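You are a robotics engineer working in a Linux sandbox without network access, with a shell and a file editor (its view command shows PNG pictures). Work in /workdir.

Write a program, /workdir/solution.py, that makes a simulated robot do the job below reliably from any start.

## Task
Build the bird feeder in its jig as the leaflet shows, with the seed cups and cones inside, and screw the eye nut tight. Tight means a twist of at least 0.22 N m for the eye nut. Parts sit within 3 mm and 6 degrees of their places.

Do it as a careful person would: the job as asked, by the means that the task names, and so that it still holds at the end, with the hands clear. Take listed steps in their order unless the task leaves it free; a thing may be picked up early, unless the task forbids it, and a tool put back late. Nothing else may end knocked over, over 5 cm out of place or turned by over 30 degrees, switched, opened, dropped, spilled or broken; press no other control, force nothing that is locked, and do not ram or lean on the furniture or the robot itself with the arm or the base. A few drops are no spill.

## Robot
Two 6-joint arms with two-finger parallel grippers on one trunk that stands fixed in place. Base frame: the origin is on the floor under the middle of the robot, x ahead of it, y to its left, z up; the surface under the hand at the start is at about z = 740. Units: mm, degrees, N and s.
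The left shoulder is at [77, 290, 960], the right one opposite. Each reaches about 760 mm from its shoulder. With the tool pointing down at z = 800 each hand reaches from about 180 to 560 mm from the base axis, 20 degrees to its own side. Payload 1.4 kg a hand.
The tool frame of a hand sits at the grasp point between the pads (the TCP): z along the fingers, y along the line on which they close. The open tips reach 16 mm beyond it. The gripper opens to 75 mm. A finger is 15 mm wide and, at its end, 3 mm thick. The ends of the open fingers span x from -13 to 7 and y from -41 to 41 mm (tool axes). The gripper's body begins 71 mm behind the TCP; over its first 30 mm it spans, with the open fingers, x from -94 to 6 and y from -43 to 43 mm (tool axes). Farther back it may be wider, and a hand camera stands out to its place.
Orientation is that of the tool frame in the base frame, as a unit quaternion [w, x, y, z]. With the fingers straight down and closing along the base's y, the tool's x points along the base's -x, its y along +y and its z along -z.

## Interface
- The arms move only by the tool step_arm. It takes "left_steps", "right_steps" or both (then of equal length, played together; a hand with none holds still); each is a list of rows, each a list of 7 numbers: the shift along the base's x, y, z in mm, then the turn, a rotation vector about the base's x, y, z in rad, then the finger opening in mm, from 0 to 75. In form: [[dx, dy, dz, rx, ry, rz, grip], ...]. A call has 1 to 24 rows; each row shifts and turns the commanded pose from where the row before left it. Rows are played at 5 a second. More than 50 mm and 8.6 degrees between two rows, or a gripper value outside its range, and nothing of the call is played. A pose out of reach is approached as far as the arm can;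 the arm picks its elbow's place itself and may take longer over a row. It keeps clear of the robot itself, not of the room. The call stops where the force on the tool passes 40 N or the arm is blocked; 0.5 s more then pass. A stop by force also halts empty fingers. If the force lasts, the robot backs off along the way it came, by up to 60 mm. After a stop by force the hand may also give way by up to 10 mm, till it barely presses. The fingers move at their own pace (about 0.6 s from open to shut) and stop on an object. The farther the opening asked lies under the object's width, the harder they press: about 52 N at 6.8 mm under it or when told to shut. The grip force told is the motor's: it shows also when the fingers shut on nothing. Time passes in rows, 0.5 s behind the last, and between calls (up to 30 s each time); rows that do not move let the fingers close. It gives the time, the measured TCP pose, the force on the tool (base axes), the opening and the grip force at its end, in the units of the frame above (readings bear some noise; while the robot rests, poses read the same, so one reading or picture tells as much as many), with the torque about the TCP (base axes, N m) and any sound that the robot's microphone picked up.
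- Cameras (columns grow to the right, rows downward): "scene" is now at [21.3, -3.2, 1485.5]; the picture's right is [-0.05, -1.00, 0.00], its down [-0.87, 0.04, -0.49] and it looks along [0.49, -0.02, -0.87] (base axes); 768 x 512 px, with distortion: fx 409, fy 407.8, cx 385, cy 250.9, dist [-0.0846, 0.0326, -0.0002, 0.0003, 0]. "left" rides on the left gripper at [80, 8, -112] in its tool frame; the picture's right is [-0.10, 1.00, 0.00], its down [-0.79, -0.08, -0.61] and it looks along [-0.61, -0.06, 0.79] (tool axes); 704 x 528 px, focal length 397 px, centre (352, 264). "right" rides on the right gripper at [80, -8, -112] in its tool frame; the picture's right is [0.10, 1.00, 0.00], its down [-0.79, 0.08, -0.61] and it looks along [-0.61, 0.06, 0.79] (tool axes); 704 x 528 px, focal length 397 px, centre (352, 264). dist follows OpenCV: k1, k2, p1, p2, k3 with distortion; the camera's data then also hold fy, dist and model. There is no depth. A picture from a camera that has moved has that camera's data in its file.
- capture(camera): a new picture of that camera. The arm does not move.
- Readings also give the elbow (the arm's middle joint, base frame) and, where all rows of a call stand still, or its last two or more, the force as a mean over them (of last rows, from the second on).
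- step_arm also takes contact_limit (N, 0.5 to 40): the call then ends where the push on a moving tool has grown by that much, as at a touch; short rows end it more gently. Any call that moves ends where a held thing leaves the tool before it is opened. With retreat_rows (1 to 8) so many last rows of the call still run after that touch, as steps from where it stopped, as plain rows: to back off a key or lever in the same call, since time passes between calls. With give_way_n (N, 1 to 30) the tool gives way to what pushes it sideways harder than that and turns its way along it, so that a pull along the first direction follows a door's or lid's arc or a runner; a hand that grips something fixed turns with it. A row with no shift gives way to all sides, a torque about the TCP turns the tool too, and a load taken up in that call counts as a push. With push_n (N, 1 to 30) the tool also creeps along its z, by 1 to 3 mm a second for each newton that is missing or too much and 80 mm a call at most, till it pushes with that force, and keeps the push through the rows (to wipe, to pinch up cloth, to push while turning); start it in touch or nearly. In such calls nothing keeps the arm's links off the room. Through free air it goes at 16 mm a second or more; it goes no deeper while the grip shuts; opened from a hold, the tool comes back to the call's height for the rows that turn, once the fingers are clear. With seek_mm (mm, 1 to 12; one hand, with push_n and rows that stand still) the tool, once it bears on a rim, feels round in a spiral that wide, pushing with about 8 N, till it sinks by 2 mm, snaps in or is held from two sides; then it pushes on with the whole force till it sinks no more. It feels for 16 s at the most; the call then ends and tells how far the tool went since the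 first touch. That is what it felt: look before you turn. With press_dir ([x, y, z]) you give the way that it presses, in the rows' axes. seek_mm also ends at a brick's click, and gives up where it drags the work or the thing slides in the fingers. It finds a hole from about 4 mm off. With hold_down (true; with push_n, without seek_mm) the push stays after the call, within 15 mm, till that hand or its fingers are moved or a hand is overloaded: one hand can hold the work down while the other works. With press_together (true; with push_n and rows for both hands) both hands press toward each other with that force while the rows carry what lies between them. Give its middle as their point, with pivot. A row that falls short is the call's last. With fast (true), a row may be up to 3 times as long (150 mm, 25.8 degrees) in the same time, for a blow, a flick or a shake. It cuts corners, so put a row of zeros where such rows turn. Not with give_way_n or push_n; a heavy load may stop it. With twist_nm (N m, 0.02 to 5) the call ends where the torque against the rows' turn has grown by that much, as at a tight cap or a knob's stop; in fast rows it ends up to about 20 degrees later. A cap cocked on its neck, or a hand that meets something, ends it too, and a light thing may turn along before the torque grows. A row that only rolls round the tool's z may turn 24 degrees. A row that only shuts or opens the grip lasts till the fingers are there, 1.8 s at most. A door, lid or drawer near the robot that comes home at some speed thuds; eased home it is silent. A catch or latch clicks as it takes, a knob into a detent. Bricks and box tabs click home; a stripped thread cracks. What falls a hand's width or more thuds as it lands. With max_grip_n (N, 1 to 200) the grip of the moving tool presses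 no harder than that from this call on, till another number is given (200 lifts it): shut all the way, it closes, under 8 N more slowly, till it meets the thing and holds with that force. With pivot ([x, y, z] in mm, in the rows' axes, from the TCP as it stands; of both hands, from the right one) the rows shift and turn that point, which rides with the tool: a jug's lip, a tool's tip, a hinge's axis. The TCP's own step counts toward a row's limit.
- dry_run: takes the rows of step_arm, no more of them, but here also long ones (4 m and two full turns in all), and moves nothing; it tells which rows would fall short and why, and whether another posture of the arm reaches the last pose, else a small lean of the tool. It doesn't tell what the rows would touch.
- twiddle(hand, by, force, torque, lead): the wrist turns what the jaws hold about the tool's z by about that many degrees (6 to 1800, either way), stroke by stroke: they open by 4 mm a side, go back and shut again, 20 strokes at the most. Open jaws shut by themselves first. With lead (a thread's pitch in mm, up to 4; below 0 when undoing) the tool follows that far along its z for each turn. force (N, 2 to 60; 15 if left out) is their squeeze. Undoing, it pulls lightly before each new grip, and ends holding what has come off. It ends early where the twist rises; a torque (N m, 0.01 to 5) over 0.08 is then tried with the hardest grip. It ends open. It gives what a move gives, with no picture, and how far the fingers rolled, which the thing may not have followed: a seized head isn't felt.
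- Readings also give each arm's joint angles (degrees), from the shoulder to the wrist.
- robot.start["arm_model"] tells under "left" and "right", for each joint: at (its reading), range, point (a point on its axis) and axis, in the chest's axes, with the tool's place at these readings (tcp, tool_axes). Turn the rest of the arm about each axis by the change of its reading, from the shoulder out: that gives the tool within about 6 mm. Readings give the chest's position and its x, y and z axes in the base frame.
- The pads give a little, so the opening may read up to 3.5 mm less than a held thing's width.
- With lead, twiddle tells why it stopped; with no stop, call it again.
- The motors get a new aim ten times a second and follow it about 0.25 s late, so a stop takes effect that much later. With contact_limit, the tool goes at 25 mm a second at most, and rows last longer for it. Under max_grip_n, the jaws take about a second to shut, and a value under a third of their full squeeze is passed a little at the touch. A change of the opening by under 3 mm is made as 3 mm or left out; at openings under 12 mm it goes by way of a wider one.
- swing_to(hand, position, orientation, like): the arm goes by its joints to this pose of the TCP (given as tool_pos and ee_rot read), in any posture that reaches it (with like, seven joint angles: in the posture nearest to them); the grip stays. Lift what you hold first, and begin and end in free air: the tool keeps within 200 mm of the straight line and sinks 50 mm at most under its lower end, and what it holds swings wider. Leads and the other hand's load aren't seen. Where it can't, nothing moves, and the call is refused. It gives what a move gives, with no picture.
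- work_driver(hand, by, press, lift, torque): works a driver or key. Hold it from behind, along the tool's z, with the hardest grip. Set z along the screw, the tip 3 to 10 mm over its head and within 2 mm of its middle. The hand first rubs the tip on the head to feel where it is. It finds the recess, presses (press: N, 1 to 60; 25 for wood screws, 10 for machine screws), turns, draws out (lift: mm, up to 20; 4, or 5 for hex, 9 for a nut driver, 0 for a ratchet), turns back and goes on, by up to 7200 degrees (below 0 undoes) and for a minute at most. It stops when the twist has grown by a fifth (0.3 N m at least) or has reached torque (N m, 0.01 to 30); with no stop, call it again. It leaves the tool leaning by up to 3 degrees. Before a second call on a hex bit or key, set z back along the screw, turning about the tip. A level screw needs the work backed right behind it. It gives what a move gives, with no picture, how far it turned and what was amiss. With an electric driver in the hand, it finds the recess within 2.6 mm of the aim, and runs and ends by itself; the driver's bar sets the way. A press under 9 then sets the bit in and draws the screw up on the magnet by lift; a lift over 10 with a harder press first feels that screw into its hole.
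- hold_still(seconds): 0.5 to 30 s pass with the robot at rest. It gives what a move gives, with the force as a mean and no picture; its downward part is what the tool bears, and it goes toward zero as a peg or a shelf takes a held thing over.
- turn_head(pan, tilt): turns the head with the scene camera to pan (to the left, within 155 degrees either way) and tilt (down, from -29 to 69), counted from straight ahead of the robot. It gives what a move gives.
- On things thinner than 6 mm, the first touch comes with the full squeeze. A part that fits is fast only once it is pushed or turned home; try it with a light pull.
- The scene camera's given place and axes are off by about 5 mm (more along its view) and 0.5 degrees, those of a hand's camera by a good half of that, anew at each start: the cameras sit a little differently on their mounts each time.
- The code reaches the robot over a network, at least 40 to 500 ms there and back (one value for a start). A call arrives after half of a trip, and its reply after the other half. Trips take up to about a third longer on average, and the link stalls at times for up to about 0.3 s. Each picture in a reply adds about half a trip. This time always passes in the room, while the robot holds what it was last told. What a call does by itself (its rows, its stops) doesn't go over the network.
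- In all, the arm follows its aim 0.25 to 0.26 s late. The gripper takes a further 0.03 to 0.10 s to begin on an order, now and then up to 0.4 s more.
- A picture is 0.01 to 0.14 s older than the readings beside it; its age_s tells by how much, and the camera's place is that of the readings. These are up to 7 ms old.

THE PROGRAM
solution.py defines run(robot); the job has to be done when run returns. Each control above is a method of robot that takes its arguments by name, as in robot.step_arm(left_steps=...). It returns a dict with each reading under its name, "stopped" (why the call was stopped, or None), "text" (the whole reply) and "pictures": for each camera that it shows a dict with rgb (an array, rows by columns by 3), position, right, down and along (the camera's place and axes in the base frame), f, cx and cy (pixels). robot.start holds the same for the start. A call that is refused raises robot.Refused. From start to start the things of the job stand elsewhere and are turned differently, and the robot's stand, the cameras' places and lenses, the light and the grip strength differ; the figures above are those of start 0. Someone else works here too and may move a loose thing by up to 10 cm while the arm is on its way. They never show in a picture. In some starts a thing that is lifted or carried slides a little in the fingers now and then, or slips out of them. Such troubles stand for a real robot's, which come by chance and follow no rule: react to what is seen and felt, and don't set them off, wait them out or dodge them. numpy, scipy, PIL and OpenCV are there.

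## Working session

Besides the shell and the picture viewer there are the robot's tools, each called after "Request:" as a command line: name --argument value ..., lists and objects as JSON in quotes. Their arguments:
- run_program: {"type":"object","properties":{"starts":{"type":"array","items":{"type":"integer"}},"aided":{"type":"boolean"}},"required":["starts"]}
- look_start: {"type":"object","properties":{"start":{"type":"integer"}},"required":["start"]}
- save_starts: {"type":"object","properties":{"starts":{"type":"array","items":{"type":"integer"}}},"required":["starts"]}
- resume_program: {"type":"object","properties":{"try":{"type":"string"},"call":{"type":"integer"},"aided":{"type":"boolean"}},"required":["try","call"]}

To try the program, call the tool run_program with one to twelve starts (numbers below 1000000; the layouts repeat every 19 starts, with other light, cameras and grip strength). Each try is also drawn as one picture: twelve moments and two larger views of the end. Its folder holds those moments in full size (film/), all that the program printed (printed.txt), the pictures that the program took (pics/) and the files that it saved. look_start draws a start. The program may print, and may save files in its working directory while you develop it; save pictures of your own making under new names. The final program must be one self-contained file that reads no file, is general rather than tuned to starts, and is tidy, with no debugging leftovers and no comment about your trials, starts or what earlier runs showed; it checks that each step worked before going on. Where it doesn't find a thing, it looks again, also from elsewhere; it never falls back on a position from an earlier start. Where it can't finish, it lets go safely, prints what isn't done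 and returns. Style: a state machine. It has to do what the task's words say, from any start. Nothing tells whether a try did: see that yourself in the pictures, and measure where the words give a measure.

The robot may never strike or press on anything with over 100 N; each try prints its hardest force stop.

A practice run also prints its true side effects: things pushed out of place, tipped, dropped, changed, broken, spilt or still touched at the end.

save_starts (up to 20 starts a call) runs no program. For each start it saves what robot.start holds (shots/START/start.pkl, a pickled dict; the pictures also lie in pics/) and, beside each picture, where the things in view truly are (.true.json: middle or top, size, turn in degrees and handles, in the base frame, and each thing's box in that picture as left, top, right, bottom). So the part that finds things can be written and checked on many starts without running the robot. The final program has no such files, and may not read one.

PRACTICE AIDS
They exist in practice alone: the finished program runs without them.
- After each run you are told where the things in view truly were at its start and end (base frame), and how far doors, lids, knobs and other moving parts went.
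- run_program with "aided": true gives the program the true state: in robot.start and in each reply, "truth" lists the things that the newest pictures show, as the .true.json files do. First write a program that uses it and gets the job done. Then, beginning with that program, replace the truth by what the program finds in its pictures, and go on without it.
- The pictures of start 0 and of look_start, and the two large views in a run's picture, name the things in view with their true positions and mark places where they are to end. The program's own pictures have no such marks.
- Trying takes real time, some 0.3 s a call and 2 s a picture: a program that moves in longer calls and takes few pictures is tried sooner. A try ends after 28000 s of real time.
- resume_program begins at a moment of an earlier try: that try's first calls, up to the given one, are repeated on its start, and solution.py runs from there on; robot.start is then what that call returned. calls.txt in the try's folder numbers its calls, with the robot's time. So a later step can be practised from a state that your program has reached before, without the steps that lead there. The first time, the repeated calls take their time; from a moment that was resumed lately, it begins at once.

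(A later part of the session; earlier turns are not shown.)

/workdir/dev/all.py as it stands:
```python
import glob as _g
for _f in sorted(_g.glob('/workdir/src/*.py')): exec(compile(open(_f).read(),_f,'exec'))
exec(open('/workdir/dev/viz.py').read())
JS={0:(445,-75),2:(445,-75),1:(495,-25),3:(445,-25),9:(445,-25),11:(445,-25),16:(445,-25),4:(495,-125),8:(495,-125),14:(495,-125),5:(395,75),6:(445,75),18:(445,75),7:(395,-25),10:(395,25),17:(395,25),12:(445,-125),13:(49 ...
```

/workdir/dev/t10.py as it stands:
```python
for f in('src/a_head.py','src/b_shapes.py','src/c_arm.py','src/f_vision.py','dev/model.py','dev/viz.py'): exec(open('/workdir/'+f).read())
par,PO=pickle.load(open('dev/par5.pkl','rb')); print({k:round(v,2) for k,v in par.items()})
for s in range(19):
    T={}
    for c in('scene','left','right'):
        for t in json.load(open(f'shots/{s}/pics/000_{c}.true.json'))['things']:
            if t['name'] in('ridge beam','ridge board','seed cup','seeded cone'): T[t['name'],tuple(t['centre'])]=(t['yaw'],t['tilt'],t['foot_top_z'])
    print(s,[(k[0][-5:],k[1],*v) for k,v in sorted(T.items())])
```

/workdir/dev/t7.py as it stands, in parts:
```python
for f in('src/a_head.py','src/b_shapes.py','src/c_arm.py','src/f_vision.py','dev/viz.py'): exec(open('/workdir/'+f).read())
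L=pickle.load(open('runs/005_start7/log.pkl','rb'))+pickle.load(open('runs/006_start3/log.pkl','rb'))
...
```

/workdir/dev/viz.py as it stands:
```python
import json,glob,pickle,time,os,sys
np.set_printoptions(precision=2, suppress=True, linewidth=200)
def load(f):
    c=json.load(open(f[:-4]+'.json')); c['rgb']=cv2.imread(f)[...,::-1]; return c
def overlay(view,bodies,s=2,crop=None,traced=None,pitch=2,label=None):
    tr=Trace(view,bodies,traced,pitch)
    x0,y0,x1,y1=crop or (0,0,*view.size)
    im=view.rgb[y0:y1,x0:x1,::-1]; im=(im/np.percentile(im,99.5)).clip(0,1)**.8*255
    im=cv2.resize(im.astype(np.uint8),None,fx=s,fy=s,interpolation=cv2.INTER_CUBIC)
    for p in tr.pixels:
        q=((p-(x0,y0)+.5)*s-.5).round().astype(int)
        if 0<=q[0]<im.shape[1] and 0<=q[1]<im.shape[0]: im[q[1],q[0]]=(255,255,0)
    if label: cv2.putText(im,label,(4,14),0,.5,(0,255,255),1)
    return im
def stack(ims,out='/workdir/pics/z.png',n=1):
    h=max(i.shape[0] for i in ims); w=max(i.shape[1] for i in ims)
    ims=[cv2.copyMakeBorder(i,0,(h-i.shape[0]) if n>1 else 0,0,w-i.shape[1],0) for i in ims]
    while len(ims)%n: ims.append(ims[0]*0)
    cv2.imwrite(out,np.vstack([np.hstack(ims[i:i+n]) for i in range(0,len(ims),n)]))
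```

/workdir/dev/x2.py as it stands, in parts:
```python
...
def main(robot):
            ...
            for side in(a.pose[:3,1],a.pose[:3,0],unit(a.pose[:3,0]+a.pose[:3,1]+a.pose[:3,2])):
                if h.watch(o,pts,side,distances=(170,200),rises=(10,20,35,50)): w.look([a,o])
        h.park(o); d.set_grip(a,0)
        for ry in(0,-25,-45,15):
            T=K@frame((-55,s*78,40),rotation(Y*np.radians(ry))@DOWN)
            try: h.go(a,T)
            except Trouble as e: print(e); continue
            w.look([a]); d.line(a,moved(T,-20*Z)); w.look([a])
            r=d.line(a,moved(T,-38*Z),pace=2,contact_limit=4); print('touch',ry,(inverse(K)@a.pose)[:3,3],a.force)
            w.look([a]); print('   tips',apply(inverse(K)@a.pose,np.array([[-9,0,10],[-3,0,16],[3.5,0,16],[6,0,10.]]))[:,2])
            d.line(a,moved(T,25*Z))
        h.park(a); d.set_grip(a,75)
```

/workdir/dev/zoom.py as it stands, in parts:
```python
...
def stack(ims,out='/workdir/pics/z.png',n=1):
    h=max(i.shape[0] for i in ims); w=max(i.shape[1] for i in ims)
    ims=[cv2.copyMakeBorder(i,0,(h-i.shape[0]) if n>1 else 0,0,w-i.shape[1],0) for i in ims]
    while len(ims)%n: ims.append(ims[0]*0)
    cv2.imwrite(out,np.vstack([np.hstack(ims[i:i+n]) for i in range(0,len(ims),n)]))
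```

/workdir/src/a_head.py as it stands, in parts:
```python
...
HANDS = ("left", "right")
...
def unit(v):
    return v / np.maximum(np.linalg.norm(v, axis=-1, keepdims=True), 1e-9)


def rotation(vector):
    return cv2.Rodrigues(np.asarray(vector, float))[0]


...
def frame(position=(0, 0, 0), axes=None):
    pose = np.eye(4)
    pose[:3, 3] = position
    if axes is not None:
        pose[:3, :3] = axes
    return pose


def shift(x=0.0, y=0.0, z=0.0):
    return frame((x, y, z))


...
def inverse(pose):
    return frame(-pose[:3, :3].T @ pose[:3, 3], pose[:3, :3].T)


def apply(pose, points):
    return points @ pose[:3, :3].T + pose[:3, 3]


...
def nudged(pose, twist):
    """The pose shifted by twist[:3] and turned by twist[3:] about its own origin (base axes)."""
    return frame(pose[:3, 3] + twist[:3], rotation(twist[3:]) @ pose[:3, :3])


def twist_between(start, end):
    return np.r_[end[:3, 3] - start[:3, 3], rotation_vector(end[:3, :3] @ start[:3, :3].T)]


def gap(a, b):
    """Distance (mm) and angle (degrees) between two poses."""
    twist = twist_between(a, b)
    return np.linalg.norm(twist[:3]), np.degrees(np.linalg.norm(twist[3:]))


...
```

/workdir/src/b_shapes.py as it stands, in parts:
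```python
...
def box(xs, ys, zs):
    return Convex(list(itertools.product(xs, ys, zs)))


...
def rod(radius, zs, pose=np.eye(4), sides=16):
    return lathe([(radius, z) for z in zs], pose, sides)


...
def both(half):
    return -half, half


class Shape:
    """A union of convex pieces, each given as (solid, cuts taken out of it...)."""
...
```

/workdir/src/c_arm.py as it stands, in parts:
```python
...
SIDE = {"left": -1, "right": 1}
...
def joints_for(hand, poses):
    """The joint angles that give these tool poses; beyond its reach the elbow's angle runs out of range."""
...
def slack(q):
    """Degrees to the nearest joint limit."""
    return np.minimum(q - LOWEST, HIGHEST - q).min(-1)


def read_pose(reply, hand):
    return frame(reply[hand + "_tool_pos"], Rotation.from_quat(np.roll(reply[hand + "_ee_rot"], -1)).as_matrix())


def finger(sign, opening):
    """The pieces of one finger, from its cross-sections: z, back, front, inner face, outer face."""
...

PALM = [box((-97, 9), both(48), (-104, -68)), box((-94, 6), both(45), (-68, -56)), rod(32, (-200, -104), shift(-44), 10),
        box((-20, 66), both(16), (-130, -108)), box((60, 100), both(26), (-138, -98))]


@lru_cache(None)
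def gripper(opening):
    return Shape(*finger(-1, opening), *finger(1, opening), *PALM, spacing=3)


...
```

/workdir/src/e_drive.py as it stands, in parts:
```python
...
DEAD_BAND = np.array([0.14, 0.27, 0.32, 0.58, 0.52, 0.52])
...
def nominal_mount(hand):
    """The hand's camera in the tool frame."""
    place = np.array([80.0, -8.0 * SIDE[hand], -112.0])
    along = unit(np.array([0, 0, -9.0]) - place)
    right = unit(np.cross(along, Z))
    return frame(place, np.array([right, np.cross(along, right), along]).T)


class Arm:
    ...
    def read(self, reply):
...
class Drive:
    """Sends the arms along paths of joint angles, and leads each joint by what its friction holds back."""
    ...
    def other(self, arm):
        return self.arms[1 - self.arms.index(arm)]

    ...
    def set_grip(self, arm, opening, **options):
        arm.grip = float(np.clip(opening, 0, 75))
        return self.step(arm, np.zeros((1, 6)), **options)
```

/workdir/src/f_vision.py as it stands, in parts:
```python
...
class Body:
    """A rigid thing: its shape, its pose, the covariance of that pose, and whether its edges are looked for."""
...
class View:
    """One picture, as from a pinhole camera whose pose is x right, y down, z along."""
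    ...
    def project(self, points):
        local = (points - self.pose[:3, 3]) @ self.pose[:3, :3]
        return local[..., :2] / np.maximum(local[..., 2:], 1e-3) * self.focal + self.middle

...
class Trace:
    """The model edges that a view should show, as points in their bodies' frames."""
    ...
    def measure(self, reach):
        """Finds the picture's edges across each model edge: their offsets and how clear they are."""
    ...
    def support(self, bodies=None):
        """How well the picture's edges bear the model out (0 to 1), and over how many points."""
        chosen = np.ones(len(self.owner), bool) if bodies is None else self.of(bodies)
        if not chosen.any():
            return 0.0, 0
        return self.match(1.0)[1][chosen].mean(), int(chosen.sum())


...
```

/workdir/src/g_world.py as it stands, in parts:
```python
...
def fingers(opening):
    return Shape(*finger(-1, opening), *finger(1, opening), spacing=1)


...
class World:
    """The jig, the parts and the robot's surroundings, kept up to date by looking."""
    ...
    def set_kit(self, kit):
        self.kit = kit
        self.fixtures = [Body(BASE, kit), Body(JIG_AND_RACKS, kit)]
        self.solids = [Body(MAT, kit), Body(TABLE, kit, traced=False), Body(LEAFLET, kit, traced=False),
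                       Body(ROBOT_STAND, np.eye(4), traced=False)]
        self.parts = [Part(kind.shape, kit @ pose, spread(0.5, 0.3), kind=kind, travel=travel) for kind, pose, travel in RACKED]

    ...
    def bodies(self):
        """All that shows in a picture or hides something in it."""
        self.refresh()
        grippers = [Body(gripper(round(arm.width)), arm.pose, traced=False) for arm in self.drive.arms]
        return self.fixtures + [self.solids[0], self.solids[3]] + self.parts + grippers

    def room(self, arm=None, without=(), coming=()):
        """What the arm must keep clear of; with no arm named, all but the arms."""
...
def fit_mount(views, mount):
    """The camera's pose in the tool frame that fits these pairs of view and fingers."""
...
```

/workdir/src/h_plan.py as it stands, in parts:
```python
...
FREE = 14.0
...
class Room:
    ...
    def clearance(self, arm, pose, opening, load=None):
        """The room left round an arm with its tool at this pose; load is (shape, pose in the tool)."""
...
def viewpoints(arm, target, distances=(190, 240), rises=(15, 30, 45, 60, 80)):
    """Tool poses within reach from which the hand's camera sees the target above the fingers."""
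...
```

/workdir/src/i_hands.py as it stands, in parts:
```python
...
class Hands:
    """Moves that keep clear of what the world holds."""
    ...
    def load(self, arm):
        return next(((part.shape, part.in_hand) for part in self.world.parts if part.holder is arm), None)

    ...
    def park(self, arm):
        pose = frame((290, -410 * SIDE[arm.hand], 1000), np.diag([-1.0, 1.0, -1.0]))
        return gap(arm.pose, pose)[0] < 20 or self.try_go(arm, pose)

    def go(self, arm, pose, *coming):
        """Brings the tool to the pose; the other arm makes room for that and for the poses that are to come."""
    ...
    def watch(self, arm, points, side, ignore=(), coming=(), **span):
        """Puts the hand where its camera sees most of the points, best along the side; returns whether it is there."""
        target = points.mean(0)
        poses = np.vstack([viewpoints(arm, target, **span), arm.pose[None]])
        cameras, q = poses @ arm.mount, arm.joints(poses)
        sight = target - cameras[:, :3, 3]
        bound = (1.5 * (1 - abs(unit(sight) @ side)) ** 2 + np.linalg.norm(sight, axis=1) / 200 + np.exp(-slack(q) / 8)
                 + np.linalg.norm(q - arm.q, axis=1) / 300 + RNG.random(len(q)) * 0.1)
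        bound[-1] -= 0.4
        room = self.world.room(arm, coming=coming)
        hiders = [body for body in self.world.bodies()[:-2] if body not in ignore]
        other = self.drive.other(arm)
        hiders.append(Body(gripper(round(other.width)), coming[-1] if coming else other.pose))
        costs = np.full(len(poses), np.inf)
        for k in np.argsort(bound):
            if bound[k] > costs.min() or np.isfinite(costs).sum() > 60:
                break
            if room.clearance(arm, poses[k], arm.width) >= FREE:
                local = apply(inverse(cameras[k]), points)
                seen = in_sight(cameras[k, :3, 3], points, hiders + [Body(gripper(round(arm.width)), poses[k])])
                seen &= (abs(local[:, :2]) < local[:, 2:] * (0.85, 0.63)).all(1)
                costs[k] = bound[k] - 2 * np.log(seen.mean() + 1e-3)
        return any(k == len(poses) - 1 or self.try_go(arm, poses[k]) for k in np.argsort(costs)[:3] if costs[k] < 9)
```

```bash
cd /workdir && head -30 runs/008_start16/calls.txt | cut -c1-200; python3 - <<'E'
import pickle
L=pickle.load(open('/workdir/runs/008_start16/log.pkl','rb'))
for c in L['calls'][:22]: print(c[0],c[1],{k:(len(v) if isinstance(v,list) else v) for k,v in c[2].items()}, c[3].get('time_s'))
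print(L['calls'][37][3]['text'])
E
```

```text
1 4.0 s step_arm
2 5.6 s step_arm
3 6.3 s step_arm
4 6.4 s capture
5 7.4 s step_arm
6 7.5 s capture
7 8.4 s step_arm
8 8.5 s capture
9 9.7 s step_arm
10 11.0 s step_arm
11 11.0 s capture
12 12.0 s step_arm
13 12.1 s capture
14 13.1 s step_arm
15 13.1 s capture
16 14.3 s step_arm
17 17.9 s step_arm
18 18.0 s capture
19 20.9 s step_arm
20 20.9 s capture
21 24.4 s step_arm
22 27.2 s step_arm
23 27.2 s capture
24 30.1 s step_arm
25 30.1 s capture
26 33.4 s step_arm
27 34.2 s step_arm
28 38.2 s step_arm
29 38.3 s capture
30 40.1 s step_arm
1 step_arm {'left_steps': 11} 4.0
2 step_arm {'right_steps': 5} 5.6
3 step_arm {'left_steps': 1} 6.3
4 capture {'camera': 'left'} None
5 step_arm {'left_steps': 1} 7.4
6 capture {'camera': 'left'} None
7 step_arm {'left_steps': 1} 8.4
8 capture {'camera': 'left'} None
9 step_arm {'left_steps': 1} 9.7
10 step_arm {'right_steps': 1} 11.0
11 capture {'camera': 'right'} None
12 step_arm {'right_steps': 1} 12.0
13 capture {'camera': 'right'} None
14 step_arm {'right_steps': 1} 13.1
15 capture {'camera': 'right'} None
16 step_arm {'right_steps': 1} 14.3
17 step_arm {'left_steps': 13} 17.9
18 capture {'camera': 'left'} None
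19 step_arm {'left_steps': 11} 20.9
20 capture {'camera': 'left'} None
21 step_arm {'left_steps': 14} 24.4
22 step_arm {'right_steps': 11} 27.2
time_s: 52.4
left_tool_pos: [386.0, 58.3, 795.4]
left_ee_rot: [-0.004, 0.005, 1.0, 0.001]
left_wrist_force: [0.5, -1.2, 3.2]
left_moment: [0.03, -0.02, -0.01]
left_grip_width: 0.0
left_grasp_force: 41.9
left_joint angles: [33.2, 47.3, 0.0, 80.7, 52.3, 89.8, 32.5]
left_elbow: [238.8, 183.0, 1138.8]
right_tool_pos: [289.3, -411.3, 1000.4]
right_ee_rot: [0.0, 0.001, 1.0, -0.003]
right_wrist_force: [-0.1, 0.7, -0.7]
right_moment: [-0.02, 0.02, -0.02]
right_grip_width: 74.6
right_grasp_force: 0.1
right_joint angles: [-22.0, 5.0, 0.0, 94.8, 80.1, 90.3, -21.9]
right_elbow: [100.1, -316.0, 1223.1]
left joints allow a turn about the tool's z of: [150.0, -80.0]
chest position: [0.0, -0.1, 959.9]
chest axes: [[1.0, 0.0, 0.0], [0.0, 1.0, 0.0], [0.0, 0.0, 1.0]]
head pan, tilt: [2.2, 61.7]
stopped in row 3 (left hand): the force on the tool changed by as much as was asked; the commanded pose now lies on the row's line, as far along as the tool got
```

```bash
cd /workdir && python3 - <<'E'
import re
p='src/c_arm.py'; s=open(p).read()
s=s.replace('''PALM = [box((-97, 9), both(48), (-104, -68)), box((-94, 6), both(45), (-68, -56)), rod(32, (-200, -104), shift(-44), 10),
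        box((-20, 66), both(16), (-130, -108)), box((60, 100), both(26), (-138, -98))]


@lru_cache(None)
def gripper(opening):
    return Shape(*finger(-1, opening), *finger(1, opening), *PALM, spacing=3)
''','''PALM = [box((-97, 9), both(48), (-104, -68)), box((-94, 6), both(45), (-68, -56)), rod(32, (-200, -104), shift(-44), 10)]
HAND_CAMERA = [box((-20, 66), both(16), (-130, -108)), box((60, 100), both(26), (-138, -98))]


@lru_cache(None)
def gripper(opening, camera=True):
    return Shape(*finger(-1, opening), *finger(1, opening), *PALM, *HAND_CAMERA * camera, spacing=3)
''')
open(p,'w').write(s)
p='src/g_world.py'; s=open(p).read()
s=s.replace("Body(gripper(round(arm.width)), arm.pose, traced=False)","Body(gripper(round(arm.width), False), arm.pose, traced=False)")
open(p,'w').write(s)
p='src/i_hands.py'; s=open(p).read()
s=s.replace("hiders + [Body(gripper(round(arm.width)), poses[k])]","hiders + [Body(gripper(round(arm.width), False), poses[k])]")
open(p,'w').write(s)
E
cat >> dev/viz.py <<'E'
def run_log(d):
    L=pickle.load(open(d+'/log.pkl','rb')); fs=sorted(f for f in glob.glob(d+'/pics/*.png') if not os.path.basename(f).startswith('000'))
    fs.sort(key=lambda f:int(os.path.basename(f).split('_')[0]))
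    L['pic']=dict(zip([c[0] for c in L['calls'] if c[1]=='capture'],fs)); return L
E
sed -i 's/pace=2,contact_limit=4/pace=2,contact_limit=6/' dev/x2.py
dev/mk.sh src/*.py dev/hook.py dev/x2.py
```

```text
ok
```

Request:
run_program --starts '[16]'

```text
start 16: the program ran to its end; ended at 152 s after 115 calls; force stops 0; side effects: none; picture: runs/009_start16/film.png
truly, at the start (base frame, mm): feeder gable middle [485.0, -175.0, 811.0], turned 0.0 degrees; feeder gable middle [485.0, -225.0, 811.0], turned 0.0 degrees; side rail middle [485.0, -280.0, 771.0], turned 0.0 degrees; side rail middle [485.0, -330.0, 771.0], turned 0.0 degrees; ridge beam middle [485.0, -383.0, 770.0], turned 0.0 degrees; roof slat middle [485.0, 117.0, 759.0], turned 0.0 degrees; roof slat middle [485.0, 177.0, 759.0], turned 0.0 degrees; roof slat middle [485.0, 237.0, 759.0], turned 0.0 degrees; roof slat middle [485.0, 297.0, 759.0], turned 0.0 degrees; ridge board middle [485.0, 357.0, 764.0], turned 0.0 degrees; perch middle [317.0, 117.0, 761.0], turned -90.0 degrees; perch middle [317.0, 159.0, 761.0], turned -90.0 degrees; perch middle [317.0, 201.0, 761.0], turned -90.0 degrees; perch middle [317.0, 243.0, 761.0], turned -90.0 degrees; seed cup middle [434.0, 432.0, 760.0], turned 160.0 degrees; seeded cone middle [331.0, -160.0, 775.0], turned -150.0 degrees
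truly, at the end (base frame, mm): feeder gable middle [485.0, -175.0, 811.0], turned 0.0 degrees; feeder gable middle [485.0, -225.0, 811.0], turned 0.0 degrees; side rail middle [485.0, -280.0, 771.0], turned 0.0 degrees; side rail middle [485.0, -330.0, 771.0], turned 0.0 degrees; ridge beam middle [485.0, -383.0, 770.0], turned 0.0 degrees; roof slat middle [485.0, 117.0, 759.0], turned 0.0 degrees; roof slat middle [485.0, 177.0, 759.0], turned 0.0 degrees; roof slat middle [485.0, 237.0, 759.0], turned 0.0 degrees; roof slat middle [485.0, 297.0, 759.0], turned 0.0 degrees; ridge board middle [485.0, 357.0, 764.0], turned 0.0 degrees; perch middle [318.0, 117.0, 761.0], turned -90.0 degrees; perch middle [318.0, 159.0, 761.0], turned -90.0 degrees; perch middle [318.0, 201.0, 761.0], turned -90.0 degrees; perch middle [318.0, 243.0, 761.0], turned -90.0 degrees; seed cup middle [434.0, 432.0, 760.0], turned 160.0 degrees; seeded cone middle [331.0, -160.0, 775.0], turned -150.0 degrees
ch -45 [-54.92  78.8   15.17] [-0.9  0.3  0.5]
   look l#53 d0.6/0.11 s0.75(1169) 0.1s
   tips [14.14  5.65  1.04  3.5 ]
   look l#56 d1.7/0.69 s0.79(1205) 0.2s
   look l#58 d1.0/0.17 s0.78(1075) 0.1s
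   [59] stopped: stopped in row 6 (left hand): the force on the tool changed by as much as was asked; the commanded pose now lies on the row's line, as far along as the tool got
touch 15 [-56.42  78.84  16.62] [ 4.4 -1.9  5.1]
   look l#60 d0.2/0.11 s0.79(1053) 0.1s
   tips [4.44 0.23 1.94 8.39]
   look r#66 d1.9/0.44 s0.81(1590) 0.2s
   look r#68 d0.2/0.05 s0.80(1391) l#69 d4.5/0.29 s0.77(808) 0.3s
   look r#70 d0.1/0.02 s0.79(1424) l#71 d0.2/0.21 s0.78(803) 0.3s
   look r#72 d0.1/0.01 s0.80(1424) l#73 d0.1/0.11 s0.78(801) 0.3s
   look r#76 d1.1/0.41 s0.82(1137) 0.2s
   look r#78 d0.1/0.07 s0.83(1194) l#79 d1.1/0.08 s0.80(647) 0.3s
   look r#80 d0.0/0.01 s0.83(1196) l#81 d0.0/0.01 s0.80(646) 0.3s
   look r#82 d0.1/0.01 s0.83(1195) l#83 d0.1/0.01 s0.79(648) 0.3s
   look r#87 d1.7/0.24 s0.79(1246) 0.2s
   look r#89 d1.9/0.46 s0.75(992) 0.1s
   [90] stopped: stopped in row 5 (right hand): the force on the tool changed by as much as was asked; the commanded pose now lies on the row's line, as far along as the tool got
touch 0 [-55.97 -79.86  15.06] [1.4 1.  4.3]
   look r#91 d0.4/0.10 s0.77(962) 0.2s
   tips [ 4.93 -1.05 -1.02  4.99]
   look r#94 d1.4/0.24 s0.76(1472) 0.2s
   look r#96 d1.1/0.27 s0.73(1240) 0.1s
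   [97] stopped: stopped in row 4 (right hand): the force on the tool changed by as much as was asked; the commanded pose now lies on the row's line, as far along as the tool got
touch -25 [-55.97 -77.22  16.01] [-0.2  0.7  5. ]
   look r#98 d0.6/0.09 s0.72(1208) 0.1s
   tips [10.78  2.81  0.06  4.43]
   look r#101 d2.1/0.46 s0.72(1394) 0.2s
   look r#103 d0.5/0.08 s0.70(1218) 0.1s
   [104] stopped: stopped in row 5 (right hand): the force on the tool changed by as much as was asked; the commanded pose now lies on the row's line, as far along as the tool got
touch -45 [-54.64 -78.21  15.3 ] [-1.4 -0.8  1.5]
   look r#105 d0.8/0.12 s0.69(1187) 0.1s
   tips [14.18  5.69  1.06  3.49]
   look r#108 d1.7/0.54 s0.75(1054) 0.1s
   look r#110 d0.2/0.13 s0.73(886) 0.1s
   [111] stopped: stopped in row 5 (right hand): the force on the tool changed by as much as was asked; the commanded pose now lies on the row's line, as far along as the tool got
touch 15 [-56.24 -77.33  17.08] [-2.5 -1.9  0.6]
   look r#112 d1.2/0.36 s0.72(883) 0.1s
   tips [5.01 0.83 2.57 9.02]
```

```bash
cd /workdir && head -45 runs/009_start16/printed.txt | cut -c1-170; cat > dev/t13.py <<'E'
exec(open('/workdir/dev/all.py').read())
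L=run_log(sys.argv[1]); ims=[]; seen=[]
for k in L['looks']:
    if len(k['views'])<2: continue
    (n0,c0,p0),(n1,c1,p1)=k['views']
    v=View(load(L['pic'][n1])); v.pose=p1
    q,pose,width,mount,state=k['arms'][c0]; tool=p0@inverse(mount)
    if any(gap(p1,s)[0]<5 for s in seen): continue
    seen.append(p1)
    b=Body(fingers(round(width,1)),tool); c=v.project(tool[:3,3]).astype(int)
    x0,y0=max(c[0]-110,0),max(c[1]-100,0)
    ims.append(overlay(v,[b],3,(x0,y0,x0+220,y0+160),label=str(n1)))
stack(ims,n=2); print(len(ims))
E
python3 dev/t13.py runs/009_start16
```

```text
True [442.26 -19.84 778.  ]
left mount [ 1.9  -0.25 -1.01  0.23 -0.15 -0.16]
right mount [ 7.26  2.48 -4.84 -0.27  0.09 -0.11]
   look l#18 d11.9/4.01 s0.76(1522) 0.3s
   look l#20 d2.8/0.50 s0.80(1331) 0.3s
   look r#23 d8.2/3.53 s0.80(1778) 0.2s
   look r#25 d2.3/0.46 s0.80(1962) 0.2s
   look l#29 d2.9/0.28 s0.81(1619) 0.2s
   look l#32 d1.3/0.56 s0.81(791) 0.2s
   look l#35 d2.1/0.30 s0.82(1247) 0.2s
   look l#37 d2.1/0.36 s0.81(1143) 0.2s
   [38] stopped: stopped in row 5 (left hand): the force on the tool changed by as much as was asked; the commanded pose now lies on the row's line, as far along as the t
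touch 0 [-56.32  80.61  15.39] [-0.8  0.5  3.1]
   look l#39 d0.4/0.05 s0.81(1133) 0.1s
   tips [ 5.07 -0.91 -0.88  5.14]
   look l#42 d2.0/0.19 s0.81(1378) 0.2s
   look l#44 d0.1/0.17 s0.80(1257) 0.2s
   [45] stopped: stopped in row 5 (left hand): the force on the tool changed by as much as was asked; the commanded pose now lies on the row's line, as far along as the t
touch -25 [-54.07  76.21  16.  ] [-1.1  2.6  1.8]
   look l#46 d0.6/0.07 s0.80(1234) 0.2s
   tips [11.    3.01  0.22  4.57]
   look l#49 d2.2/0.25 s0.76(1220) 0.2s
   look l#51 d0.7/0.26 s0.76(1185) 0.1s
   [52] stopped: stopped in row 5 (left hand): the force on the tool changed by as much as was asked; the commanded pose now lies on the row's line, as far along as the t
touch -45 [-54.92  78.8   15.17] [-0.9  0.3  0.5]
   look l#53 d0.6/0.11 s0.75(1169) 0.1s
   tips [14.14  5.65  1.04  3.5 ]
   look l#56 d1.7/0.69 s0.79(1205) 0.2s
   look l#58 d1.0/0.17 s0.78(1075) 0.1s
   [59] stopped: stopped in row 6 (left hand): the force on the tool changed by as much as was asked; the commanded pose now lies on the row's line, as far along as the t
touch 15 [-56.42  78.84  16.62] [ 4.4 -1.9  5.1]
   look l#60 d0.2/0.11 s0.79(1053) 0.1s
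   tips [4.44 0.23 1.94 8.39]
   look r#66 d1.9/0.44 s0.81(1590) 0.2s
   look r#68 d0.2/0.05 s0.80(1391) l#69 d4.5/0.29 s0.77(808) 0.3s
   look r#70 d0.1/0.02 s0.79(1424) l#71 d0.2/0.21 s0.78(803) 0.3s
   look r#72 d0.1/0.01 s0.80(1424) l#73 d0.1/0.11 s0.78(801) 0.3s
   look r#76 d1.1/0.41 s0.82(1137) 0.2s
   look r#78 d0.1/0.07 s0.83(1194) l#79 d1.1/0.08 s0.80(647) 0.3s
   look r#80 d0.0/0.01 s0.83(1196) l#81 d0.0/0.01 s0.80(646) 0.3s
   look r#82 d0.1/0.01 s0.83(1195) l#83 d0.1/0.01 s0.79(648) 0.3s
   look r#87 d1.7/0.24 s0.79(1246) 0.2s
   look r#89 d1.9/0.46 s0.75(992) 0.1s
   [90] stopped: stopped in row 5 (right hand): the force on the tool changed by as much as was asked; the commanded pose now lies on the row's line, as far along as the 
touch 0 [-55.97 -79.86  15.06] [1.4 1.  4.3]
2
```

View /workdir/pics/z.png

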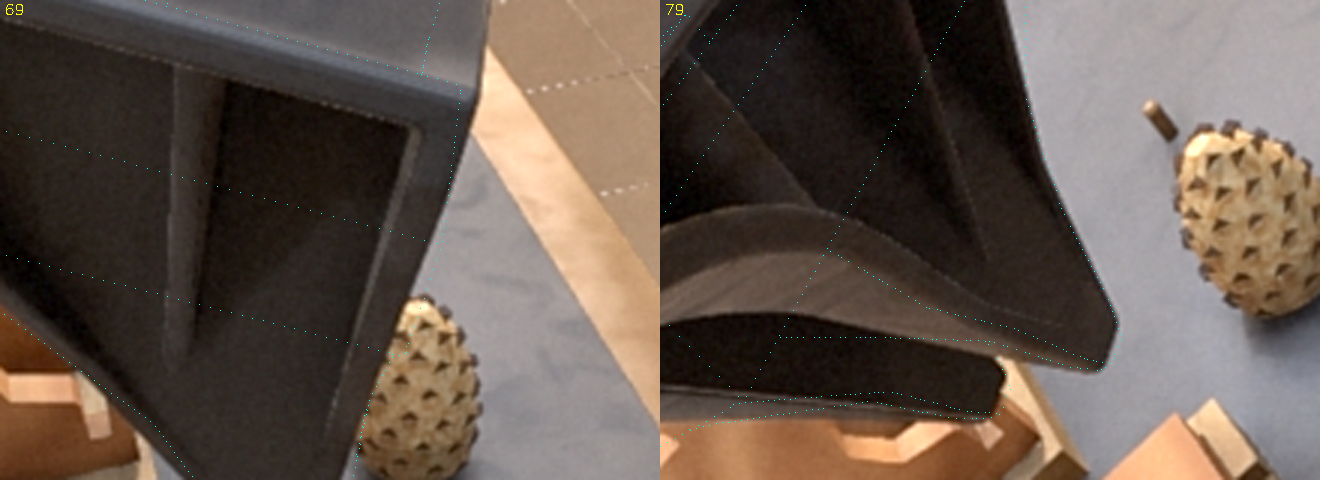

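```bash
cd /workdir && python3 - <<'E'
exec(open('/workdir/dev/all.py').read())
L=run_log('runs/009_start16')
ims=[cv2.imread(L['pic'][n]) for n in (4,11,18,23)]
stack(ims,n=2)
E
```

```text
(no output)
```

View /workdir/pics/z.png

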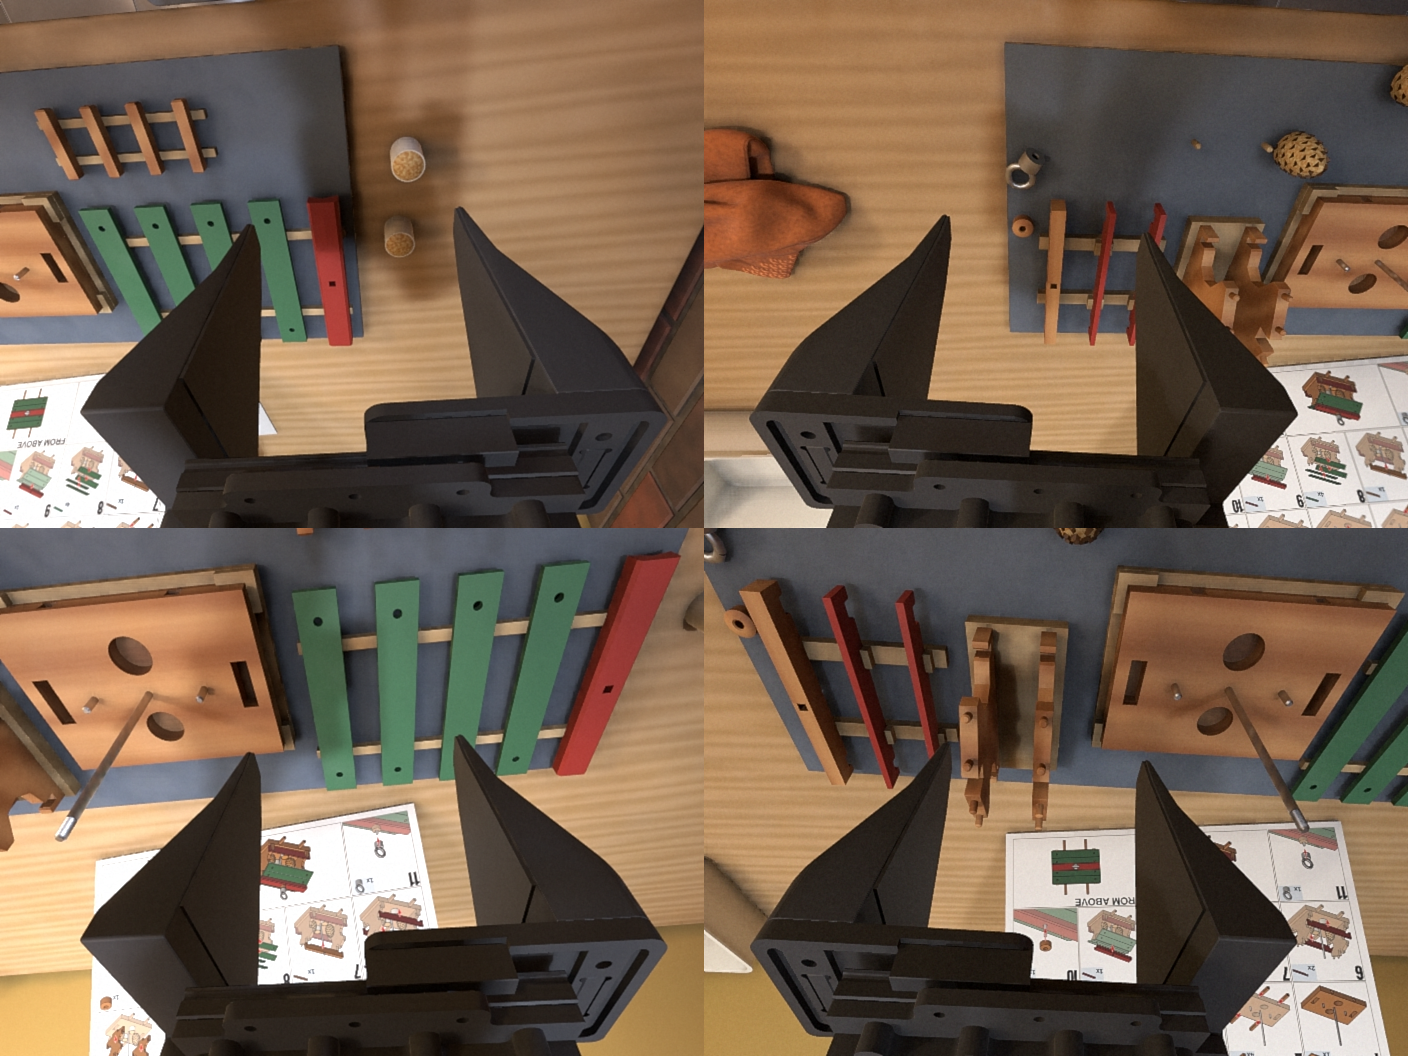

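```bash
cd /workdir && cat > dev/fake.py <<'E'
class Fake:
    class Refused(Exception): pass
    def __init__(s,n):
        s.start=pickle.load(open('/workdir/shots/%d/start.pkl'%n,'rb')); s.T={h:read_pose(s.start,h) for h in HANDS}; s.w={h:75. for h in HANDS}; s.t=0; s.n=0; s.min_width={h:0 for h in HANDS}
    def reply(s):
        r={'stopped':None,'text':'','time_s':s.t}
        for h in HANDS:
            r[h+'_tool_pos']=s.T[h][:3,3].copy(); r[h+'_ee_rot']=np.roll(Rotation.from_matrix(s.T[h][:3,:3]).as_quat(),1); r[h+'_grip_width']=s.w[h]; r[h+'_wrist_force']=[0,0,0]; r[h+'_moment']=[0,0,0]
        return r
    def step_arm(s,left_steps=(),right_steps=(),**k):
        s.n+=1
        for h,rows in zip(HANDS,(left_steps,right_steps)):
            assert len(rows)<=24
            for r in rows:
                r=np.array(r); assert np.linalg.norm(r[:3])<=50 and np.degrees(np.linalg.norm(r[3:6]))<=8.6,r
                s.T[h]=nudged(s.T[h],r[:6]); s.w[h]=max(r[6],s.min_width[h]); s.t+=.2
                if slack(joints_for(h,s.T[h]))<-1: print('   FAKE: out of reach',joints_for(h,s.T[h]))
        s.t+=.6
        return s.reply()
    def turn_head(s,**k): return s.reply()
def fake_world(n):
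    r=Fake(n); d=Drive(r); w=World(r,d); w.set_kit(shift(*JS[n%19],778)); return r,d,w,Hands(d,w)
E
cat > dev/t14.py <<'E'
exec(open('/workdir/dev/all.py').read()); exec(open('/workdir/dev/fake.py').read())
DEAD_BAND*=0
r,d,w,h=fake_world(16); K=w.kit; DOWN=np.diag([-1.,1,-1])
for a in d.arms: h.park(a)
for a in d.arms:
    s=-SIDE[a.hand]; o=d.other(a)
    for op,rz in((75,s*20),(20,-s*60)):
        d.set_grip(a,op)
        h.go(a,K@frame((-70,s*20,110),rotation(Z*np.radians(rz))@rotation(Y*np.radians(-15))@DOWN))
        pts=apply(a.pose,np.array([[x,y,z] for x in(-10,8) for y in(-op/2-5,op/2+5) for z in(0,18)]))
        P=viewpoints(o,pts.mean(0),distances=(170,200),rises=(10,20,35,50)); room=w.room(o)
        cl=np.array([room.clearance(o,p,75) for p in P]); print(len(P),(cl>=FREE).sum())
        for side in(a.pose[:3,1],a.pose[:3,0],unit(a.pose[:3,0]+a.pose[:3,1]+a.pose[:3,2])):
            t=time.time(); print(h.watch(o,pts,side,distances=(170,200),rises=(10,20,35,50)),side,unit(pts.mean(0)-(o.pose@o.mount)[:3,3]),time.time()-t)
    h.park(o); h.park(a)
E
python3 dev/t14.py
```

```text
247 0
False [-0.34  0.94  0.  ] [ 0.33  0.82 -0.46] 0.20939350128173828
False [-0.91 -0.33 -0.26] [ 0.33  0.82 -0.46] 0.20632100105285645
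False [-0.58  0.4  -0.71] [ 0.33  0.82 -0.46] 0.20069003105163574
246 0
False [ 0.87  0.5  -0.  ] [ 0.33  0.82 -0.46] 0.20478177070617676
False [-0.48  0.84 -0.26] [ 0.33  0.82 -0.46] 0.206709623336792
False [ 0.3   0.64 -0.71] [ 0.33  0.82 -0.46] 0.2139880657196045
248 1
False [ 0.34  0.94 -0.  ] [ 0.31 -0.85 -0.43] 0.19893836975097656
False [-0.91  0.33 -0.26] [ 0.31 -0.85 -0.43] 0.20053529739379883
False [-0.19  0.68 -0.71] [ 0.31 -0.85 -0.43] 0.2001028060913086
247 3
True [-0.87  0.5   0.  ] [ 0.49 -0.85 -0.17] 0.2733287811279297
True [-0.48 -0.84 -0.26] [ 0.49 -0.85 -0.17] 0.0423891544342041
True [-0.7  -0.06 -0.71] [ 0.49 -0.85 -0.17] 0.1212761402130127
```

```bash
cd /workdir && cat dev/p1.py; python3 dev/t10.py | head -70 | cut -c1-220
```

```text
exec(open('/workdir/dev/all.py').read())
class A:
    def __init__(s,h): s.hand=h; s.offsets=np.zeros(6)
    def joints(s,p): return joints_for(s.hand,p)
arms=[A(h) for h in HANDS]
t=time.time()
for k in (PERCH,CUP,CONE,GABLE,RAIL,BEAM,SLAT,BOARD,BEAD,NUT): print(k.name,len(k.grasps[0]),len(k.shape.skin),round(time.time()-t,1))
def desc(h,K):
    p=h.pose; q=h.arm.joints(p); return f"{h.arm.hand[0]} z{p[:3,2].round(2)} sl{slack(q):.0f} c{h.cost:.1f} op{h.opening-h.width:.0f}"
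for J in eval(sys.argv[1]):
    K=shift(*J,778); print('=====',J)
    fixed=[Body(BASE,K),Body(JIG_AND_RACKS,K)]; solids=[Body(MAT,K),Body(TABLE,K),Body(LEAFLET,K),Body(ROBOT_STAND,np.eye(4))]
    parts=[(k,Body(k.shape,K@p),t) for k,p,t in RACKED]
    parts+=[(k,Body(k.shape,K@p),0) for k,p in((CUP,shift(-130,20,-30)),(CUP,shift(-130,400,-30)),(CONE,shift(-115,-100,-30)),(CONE,shift(-150,-200,-30)),(BEAM,shift(40,-358,-8)),(BOARD,shift(40,382,-22)),(BEAD,shift(-115,-260,-25)),(NUT,shift(-115,-350,-30)))]
    done=set()
    for step in LEAFLET_STEPS:
        for seat in step:
            t=time.time(); best=None
            for k,b,tr in parts:
                if k is seat.kind and b not in done:
                    room=Room(fixed+[o for _,o,_ in parts if o is not b],solids)
                    src=Spot(room,k,[b.pose@s for s in k.twins],-Z,tr,(9,6,4))
                    tgt=Spot(room,k,[K@seat.pose@s for s in (ROUND if k is NUT else k.twins)],seat.way,seat.travel,(4,2),sorted({0,seat.travel-seat.led}))
                    r=best_transfer(arms,src,tgt)
                    if r and (best is None or r[0]<best[0][0]): best=(r,b)
                    last=b
                    if r: break
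            if best:
                (c,a,p),b=best; g=a.grasp
                print(f"{seat.kind.name:12s}{seat.pose[:3,3].round()} c{c:.1f} g{g[:3,3].round()} | {desc(a,K)} | {desc(p,K)} stop {np.linalg.norm(p.part[:3,3]-(K@seat.pose)[:3,3]):.0f}  {time.time()-t:.1f}s")
            else:
                b=last; ok=[]
                for arm in arms:
                    r=best_transfer([arm],tgt,tgt); ok.append(r and desc(r[2],K)+str(r[2].grasp[:3,3].round()))
                print(f"{seat.kind.name:12s}{seat.pose[:3,3].round()} NONE {ok} {time.time()-t:.1f}s")
            b.pose=K@seat.pose; done.add(b)
{'bx': np.float64(70.16), 'by': np.float64(95.21), 'sy': np.float64(78.01), 'sx': np.float64(20.13), 'sw': np.float64(6.16), 'cx': np.float64(31.99), 'cr': np.float64(15.24), 'cd': np.float64(14.96), 'py': np.float64(45.
0 [(' beam', (485.0, -433.0, 770.0), 0.0, 0, [758.0, 782.0]), ('board', (436.0, 391.0, 756.0), 74.0, 15, [740.0, 772.0]), ('d cup', (285.0, 396.0, 760.0), -136.0, 0, [740.0, 779.0]), (' cone', (278.0, -449.0, 775.0), -17
1 [(' beam', (535.0, -383.0, 770.0), 0.0, 0, [758.0, 782.0]), ('board', (476.0, 427.0, 752.0), -146.0, 4, [740.0, 765.0]), ('d cup', (372.0, -22.0, 768.0), -47.0, 0, [748.0, 787.0]), (' cone', (341.0, 52.0, 775.0), 55.0,
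2 [(' beam', (485.0, -433.0, 770.0), 0.0, 0, [758.0, 782.0]), ('board', (484.0, 363.0, 757.0), 133.0, 6, [740.0, 774.0]), ('d cup', (356.0, 376.0, 755.0), 179.0, 90, [738.0, 772.0]), (' cone', (263.0, 8.0, 775.0), -99.0,
3 [(' beam', (465.0, -425.0, 760.0), 162.0, 0, [748.0, 772.0]), ('board', (518.0, 428.0, 753.0), 89.0, 3, [740.0, 766.0]), ('d cup', (444.0, 458.0, 760.0), 61.0, 0, [740.0, 779.0]), (' cone', (354.0, -159.0, 775.0), 61.0
4 [(' beam', (535.0, -483.0, 770.0), 0.0, 0, [758.0, 782.0]), ('board', (595.0, 278.0, 758.0), 12.0, 18, [740.0, 777.0]), ('d cup', (321.0, 359.0, 760.0), -157.0, 0, [740.0, 779.0]), (' cone', (320.0, -228.0, 775.0), -35
5 [(' beam', (435.0, -283.0, 770.0), 0.0, 0, [758.0, 782.0]), ('board', (515.0, 514.0, 748.0), 177.0, 0, [740.0, 755.0]), ('d cup', (321.0, 560.0, 760.0), -58.0, 0, [740.0, 779.0]), (' cone', (238.0, 126.0, 775.0), 168.0
6 [(' beam', (485.0, -283.0, 770.0), 0.0, 0, [758.0, 782.0]), ('board', (455.0, 530.0, 756.0), 62.0, 14, [740.0, 772.0]), ('d cup', (589.0, 531.0, 760.0), 165.0, 0, [740.0, 779.0]), (' cone', (339.0, -115.0, 775.0), -117
7 [(' beam', (415.0, -430.0, 760.0), -28.0, 0, [748.0, 772.0]), ('board', (332.0, 449.0, 748.0), -178.0, 0, [740.0, 755.0]), ('d cup', (189.0, 348.0, 760.0), 17.0, 0, [740.0, 779.0]), (' cone', (207.0, -416.0, 775.0), 2.
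8 [(' beam', (575.0, -511.0, 760.0), -162.0, 0, [748.0, 772.0]), ('board', (438.0, 269.0, 761.0), 169.0, 3, [748.0, 774.0]), ('d cup', (483.0, 370.0, 760.0), 28.0, 0, [740.0, 779.0]), (' cone', (378.0, -47.0, 775.0), 173
9 [(' beam', (457.0, -431.0, 755.0), -114.0, 90, [748.0, 762.0]), ('board', (469.0, 421.0, 756.0), -144.0, 18, [740.0, 772.0]), ('d cup', (313.0, 76.0, 768.0), -147.0, 0, [748.0, 787.0]), (' cone', (343.0, -492.0, 767.0)
10 [(' beam', (435.0, -333.0, 770.0), 0.0, 0, [758.0, 782.0]), ('board', (435.0, 407.0, 764.0), 0.0, 0, [756.0, 771.0]), ('d cup', (366.0, 522.0, 760.0), -141.0, 0, [740.0, 779.0]), (' cone', (262.0, -195.0, 775.0), 139.
11 [(' beam', (485.0, -383.0, 770.0), 0.0, 0, [758.0, 782.0]), ('board', (339.0, 420.0, 751.0), 22.0, 15, [740.0, 763.0]), ('d cup', (491.0, 455.0, 760.0), 120.0, 0, [740.0, 779.0]), (' cone', (374.0, -239.0, 775.0), 58.
12 [(' beam', (485.0, -483.0, 770.0), 0.0, 0, [758.0, 782.0]), ('board', (405.0, 333.0, 753.0), -118.0, 3, [740.0, 766.0]), ('d cup', (304.0, 346.0, 760.0), -27.0, 0, [740.0, 779.0]), (' cone', (232.0, -83.0, 767.0), -71
13 [(' beam', (554.0, -356.0, 766.0), 155.0, 5, [746.0, 785.0]), ('board', (535.0, 407.0, 764.0), 0.0, 0, [756.0, 771.0]), ('d cup', (365.0, 501.0, 760.0), -35.0, 0, [740.0, 779.0]), (' cone', (348.0, -108.0, 775.0), 118
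14 [(' beam', (574.0, -534.0, 760.0), 43.0, 0, [748.0, 772.0]), ('board', (307.0, 243.0, 751.0), 90.0, 15, [740.0, 763.0]), ('d cup', (424.0, 335.0, 760.0), -57.0, 0, [740.0, 779.0]), (' cone', (354.0, -111.0, 775.0), 39
15 [(' beam', (535.0, -433.0, 770.0), 0.0, 0, [758.0, 782.0]), ('board', (535.0, 307.0, 764.0), 0.0, 0, [756.0, 771.0]), ('d cup', (369.0, 364.0, 755.0), 1.0, 90, [735.0, 775.0]), (' cone', (605.0, 7.0, 775.0), 7.0, 0, [
16 [(' beam', (485.0, -383.0, 770.0), 0.0, 0, [758.0, 782.0]), ('board', (485.0, 357.0, 764.0), 0.0, 0, [756.0, 771.0]), ('d cup', (434.0, 432.0, 760.0), 160.0, 0, [740.0, 779.0]), (' cone', (331.0, -160.0, 775.0), -150.
17 [(' beam', (435.0, -333.0, 770.0), 0.0, 0, [758.0, 782.0]), ('board', (496.0, 475.0, 752.0), -149.0, 5, [740.0, 765.0]), ('d cup', (319.0, 508.0, 760.0), -148.0, 0, [740.0, 779.0]), (' cone', (258.0, -26.0, 775.0), -1
18 [(' beam', (485.0, -283.0, 770.0), 0.0, 0, [758.0, 782.0]), ('board', (478.0, 527.0, 751.0), -25.0, 15, [740.0, 763.0]), ('d cup', (277.0, 554.0, 760.0), 15.0, 0, [740.0, 779.0]), (' cone', (297.0, 9.0, 775.0), 146.0,
```

```bash
cd /workdir && cat > dev/t15.py <<'E'
exec(open('/workdir/dev/all.py').read())
for d in ('runs/008_start16','runs/009_start16'):
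    L=run_log(d); C={c[0]:c for c in L['calls']}
    for hand,ns in (('left',(4,6,8)),('right',(11,13,15))):
        ws=[C[n-1][3][hand+'_grip_width'] for n in ns]
        views=[(View(load(L['pic'][n])),fingers(round(w,1))) for n,w in zip(ns,ws)]
        for k in range(4):
            m=fit_mount(views,nominal_mount(hand)); su=[]
            for v,s in views:
                v.pose=m; t=Trace(v,[Body(s,np.eye(4))],pitch=2); t.measure(4); su.append(t.support()[0])
            print(d,hand,ws,twist_between(nominal_mount(hand),m)*[1,1,1,57,57,57],np.round(su,2), (inverse(m)@shift(0,0,10))[:3,3])
stack([overlay(v,[Body(s,np.eye(4))],2,(30,180,690,470)) for v,s in views])
E
python3 dev/t15.py
```

```text
runs/008_start16 left [74.9, 40.1, 13.9] [ 1.8  -0.3  -1.18  0.19 -0.09 -0.14] [0.34 0.34 0.31] [  0.67 -11.31 147.64]
runs/008_start16 left [74.9, 40.1, 13.9] [ 2.11 -0.49 -1.04  0.16 -0.23 -0.22] [0.34 0.35 0.32] [  0.67 -11.36 147.67]
runs/008_start16 left [74.9, 40.1, 13.9] [ 1.92 -0.3  -1.07  0.2  -0.15 -0.16] [0.34 0.34 0.32] [  0.67 -11.31 147.61]
runs/008_start16 left [74.9, 40.1, 13.9] [ 2.01 -0.43 -1.07  0.17 -0.19 -0.2 ] [0.34 0.35 0.32] [  0.66 -11.35 147.65]
runs/008_start16 right [74.9, 40.1, 13.9] [ 6.82  2.28 -1.64 -0.33 -0.03 -0.22] [0.39 0.33 0.33] [ -3.99  -7.69 150.94]
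runs/008_start16 right [74.9, 40.1, 13.9] [ 6.66  2.31 -1.88 -0.31  0.07 -0.22] [0.39 0.33 0.33] [ -3.98  -7.7  151.04]
runs/008_start16 right [74.9, 40.1, 13.9] [ 6.73  2.25 -1.75 -0.32  0.02 -0.24] [0.39 0.33 0.33] [ -3.98  -7.7  150.98]
runs/008_start16 right [74.9, 40.1, 13.9] [ 6.76  2.28 -1.75 -0.33  0.02 -0.22] [0.39 0.33 0.33] [ -3.99  -7.68 151.  ]
runs/009_start16 left [74.9, 40.1, 13.9] [ 1.94 -0.34 -1.05  0.18 -0.17 -0.15] [0.34 0.35 0.31] [  0.66 -11.31 147.6 ]
runs/009_start16 left [74.9, 40.1, 13.9] [ 1.86 -0.15 -0.96  0.26 -0.15 -0.13] [0.34 0.34 0.31] [  0.67 -11.28 147.49]
runs/009_start16 left [74.9, 40.1, 13.9] [ 2.08 -0.46 -1.04  0.17 -0.23 -0.21] [0.34 0.35 0.31] [  0.67 -11.37 147.66]
runs/009_start16 left [74.9, 40.1, 13.9] [ 1.86 -0.25 -1.02  0.22 -0.14 -0.15] [0.34 0.34 0.31] [  0.67 -11.29 147.54]
runs/009_start16 right [74.9, 40.1, 13.9] [ 6.58  2.29 -1.95 -0.33  0.11 -0.21] [0.38 0.33 0.33] [ -3.98  -7.7  151.06]
runs/009_start16 right [74.9, 40.1, 13.9] [ 6.49  2.27 -2.09 -0.31  0.17 -0.24] [0.38 0.33 0.33] [ -3.97  -7.69 151.12]
runs/009_start16 right [74.9, 40.1, 13.9] [ 6.54  2.26 -2.04 -0.31  0.15 -0.24] [0.38 0.33 0.33] [ -3.97  -7.68 151.11]
runs/009_start16 right [74.9, 40.1, 13.9] [ 6.47  2.34 -2.12 -0.29  0.19 -0.22] [0.38 0.33 0.33] [ -3.98  -7.69 151.13]
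```

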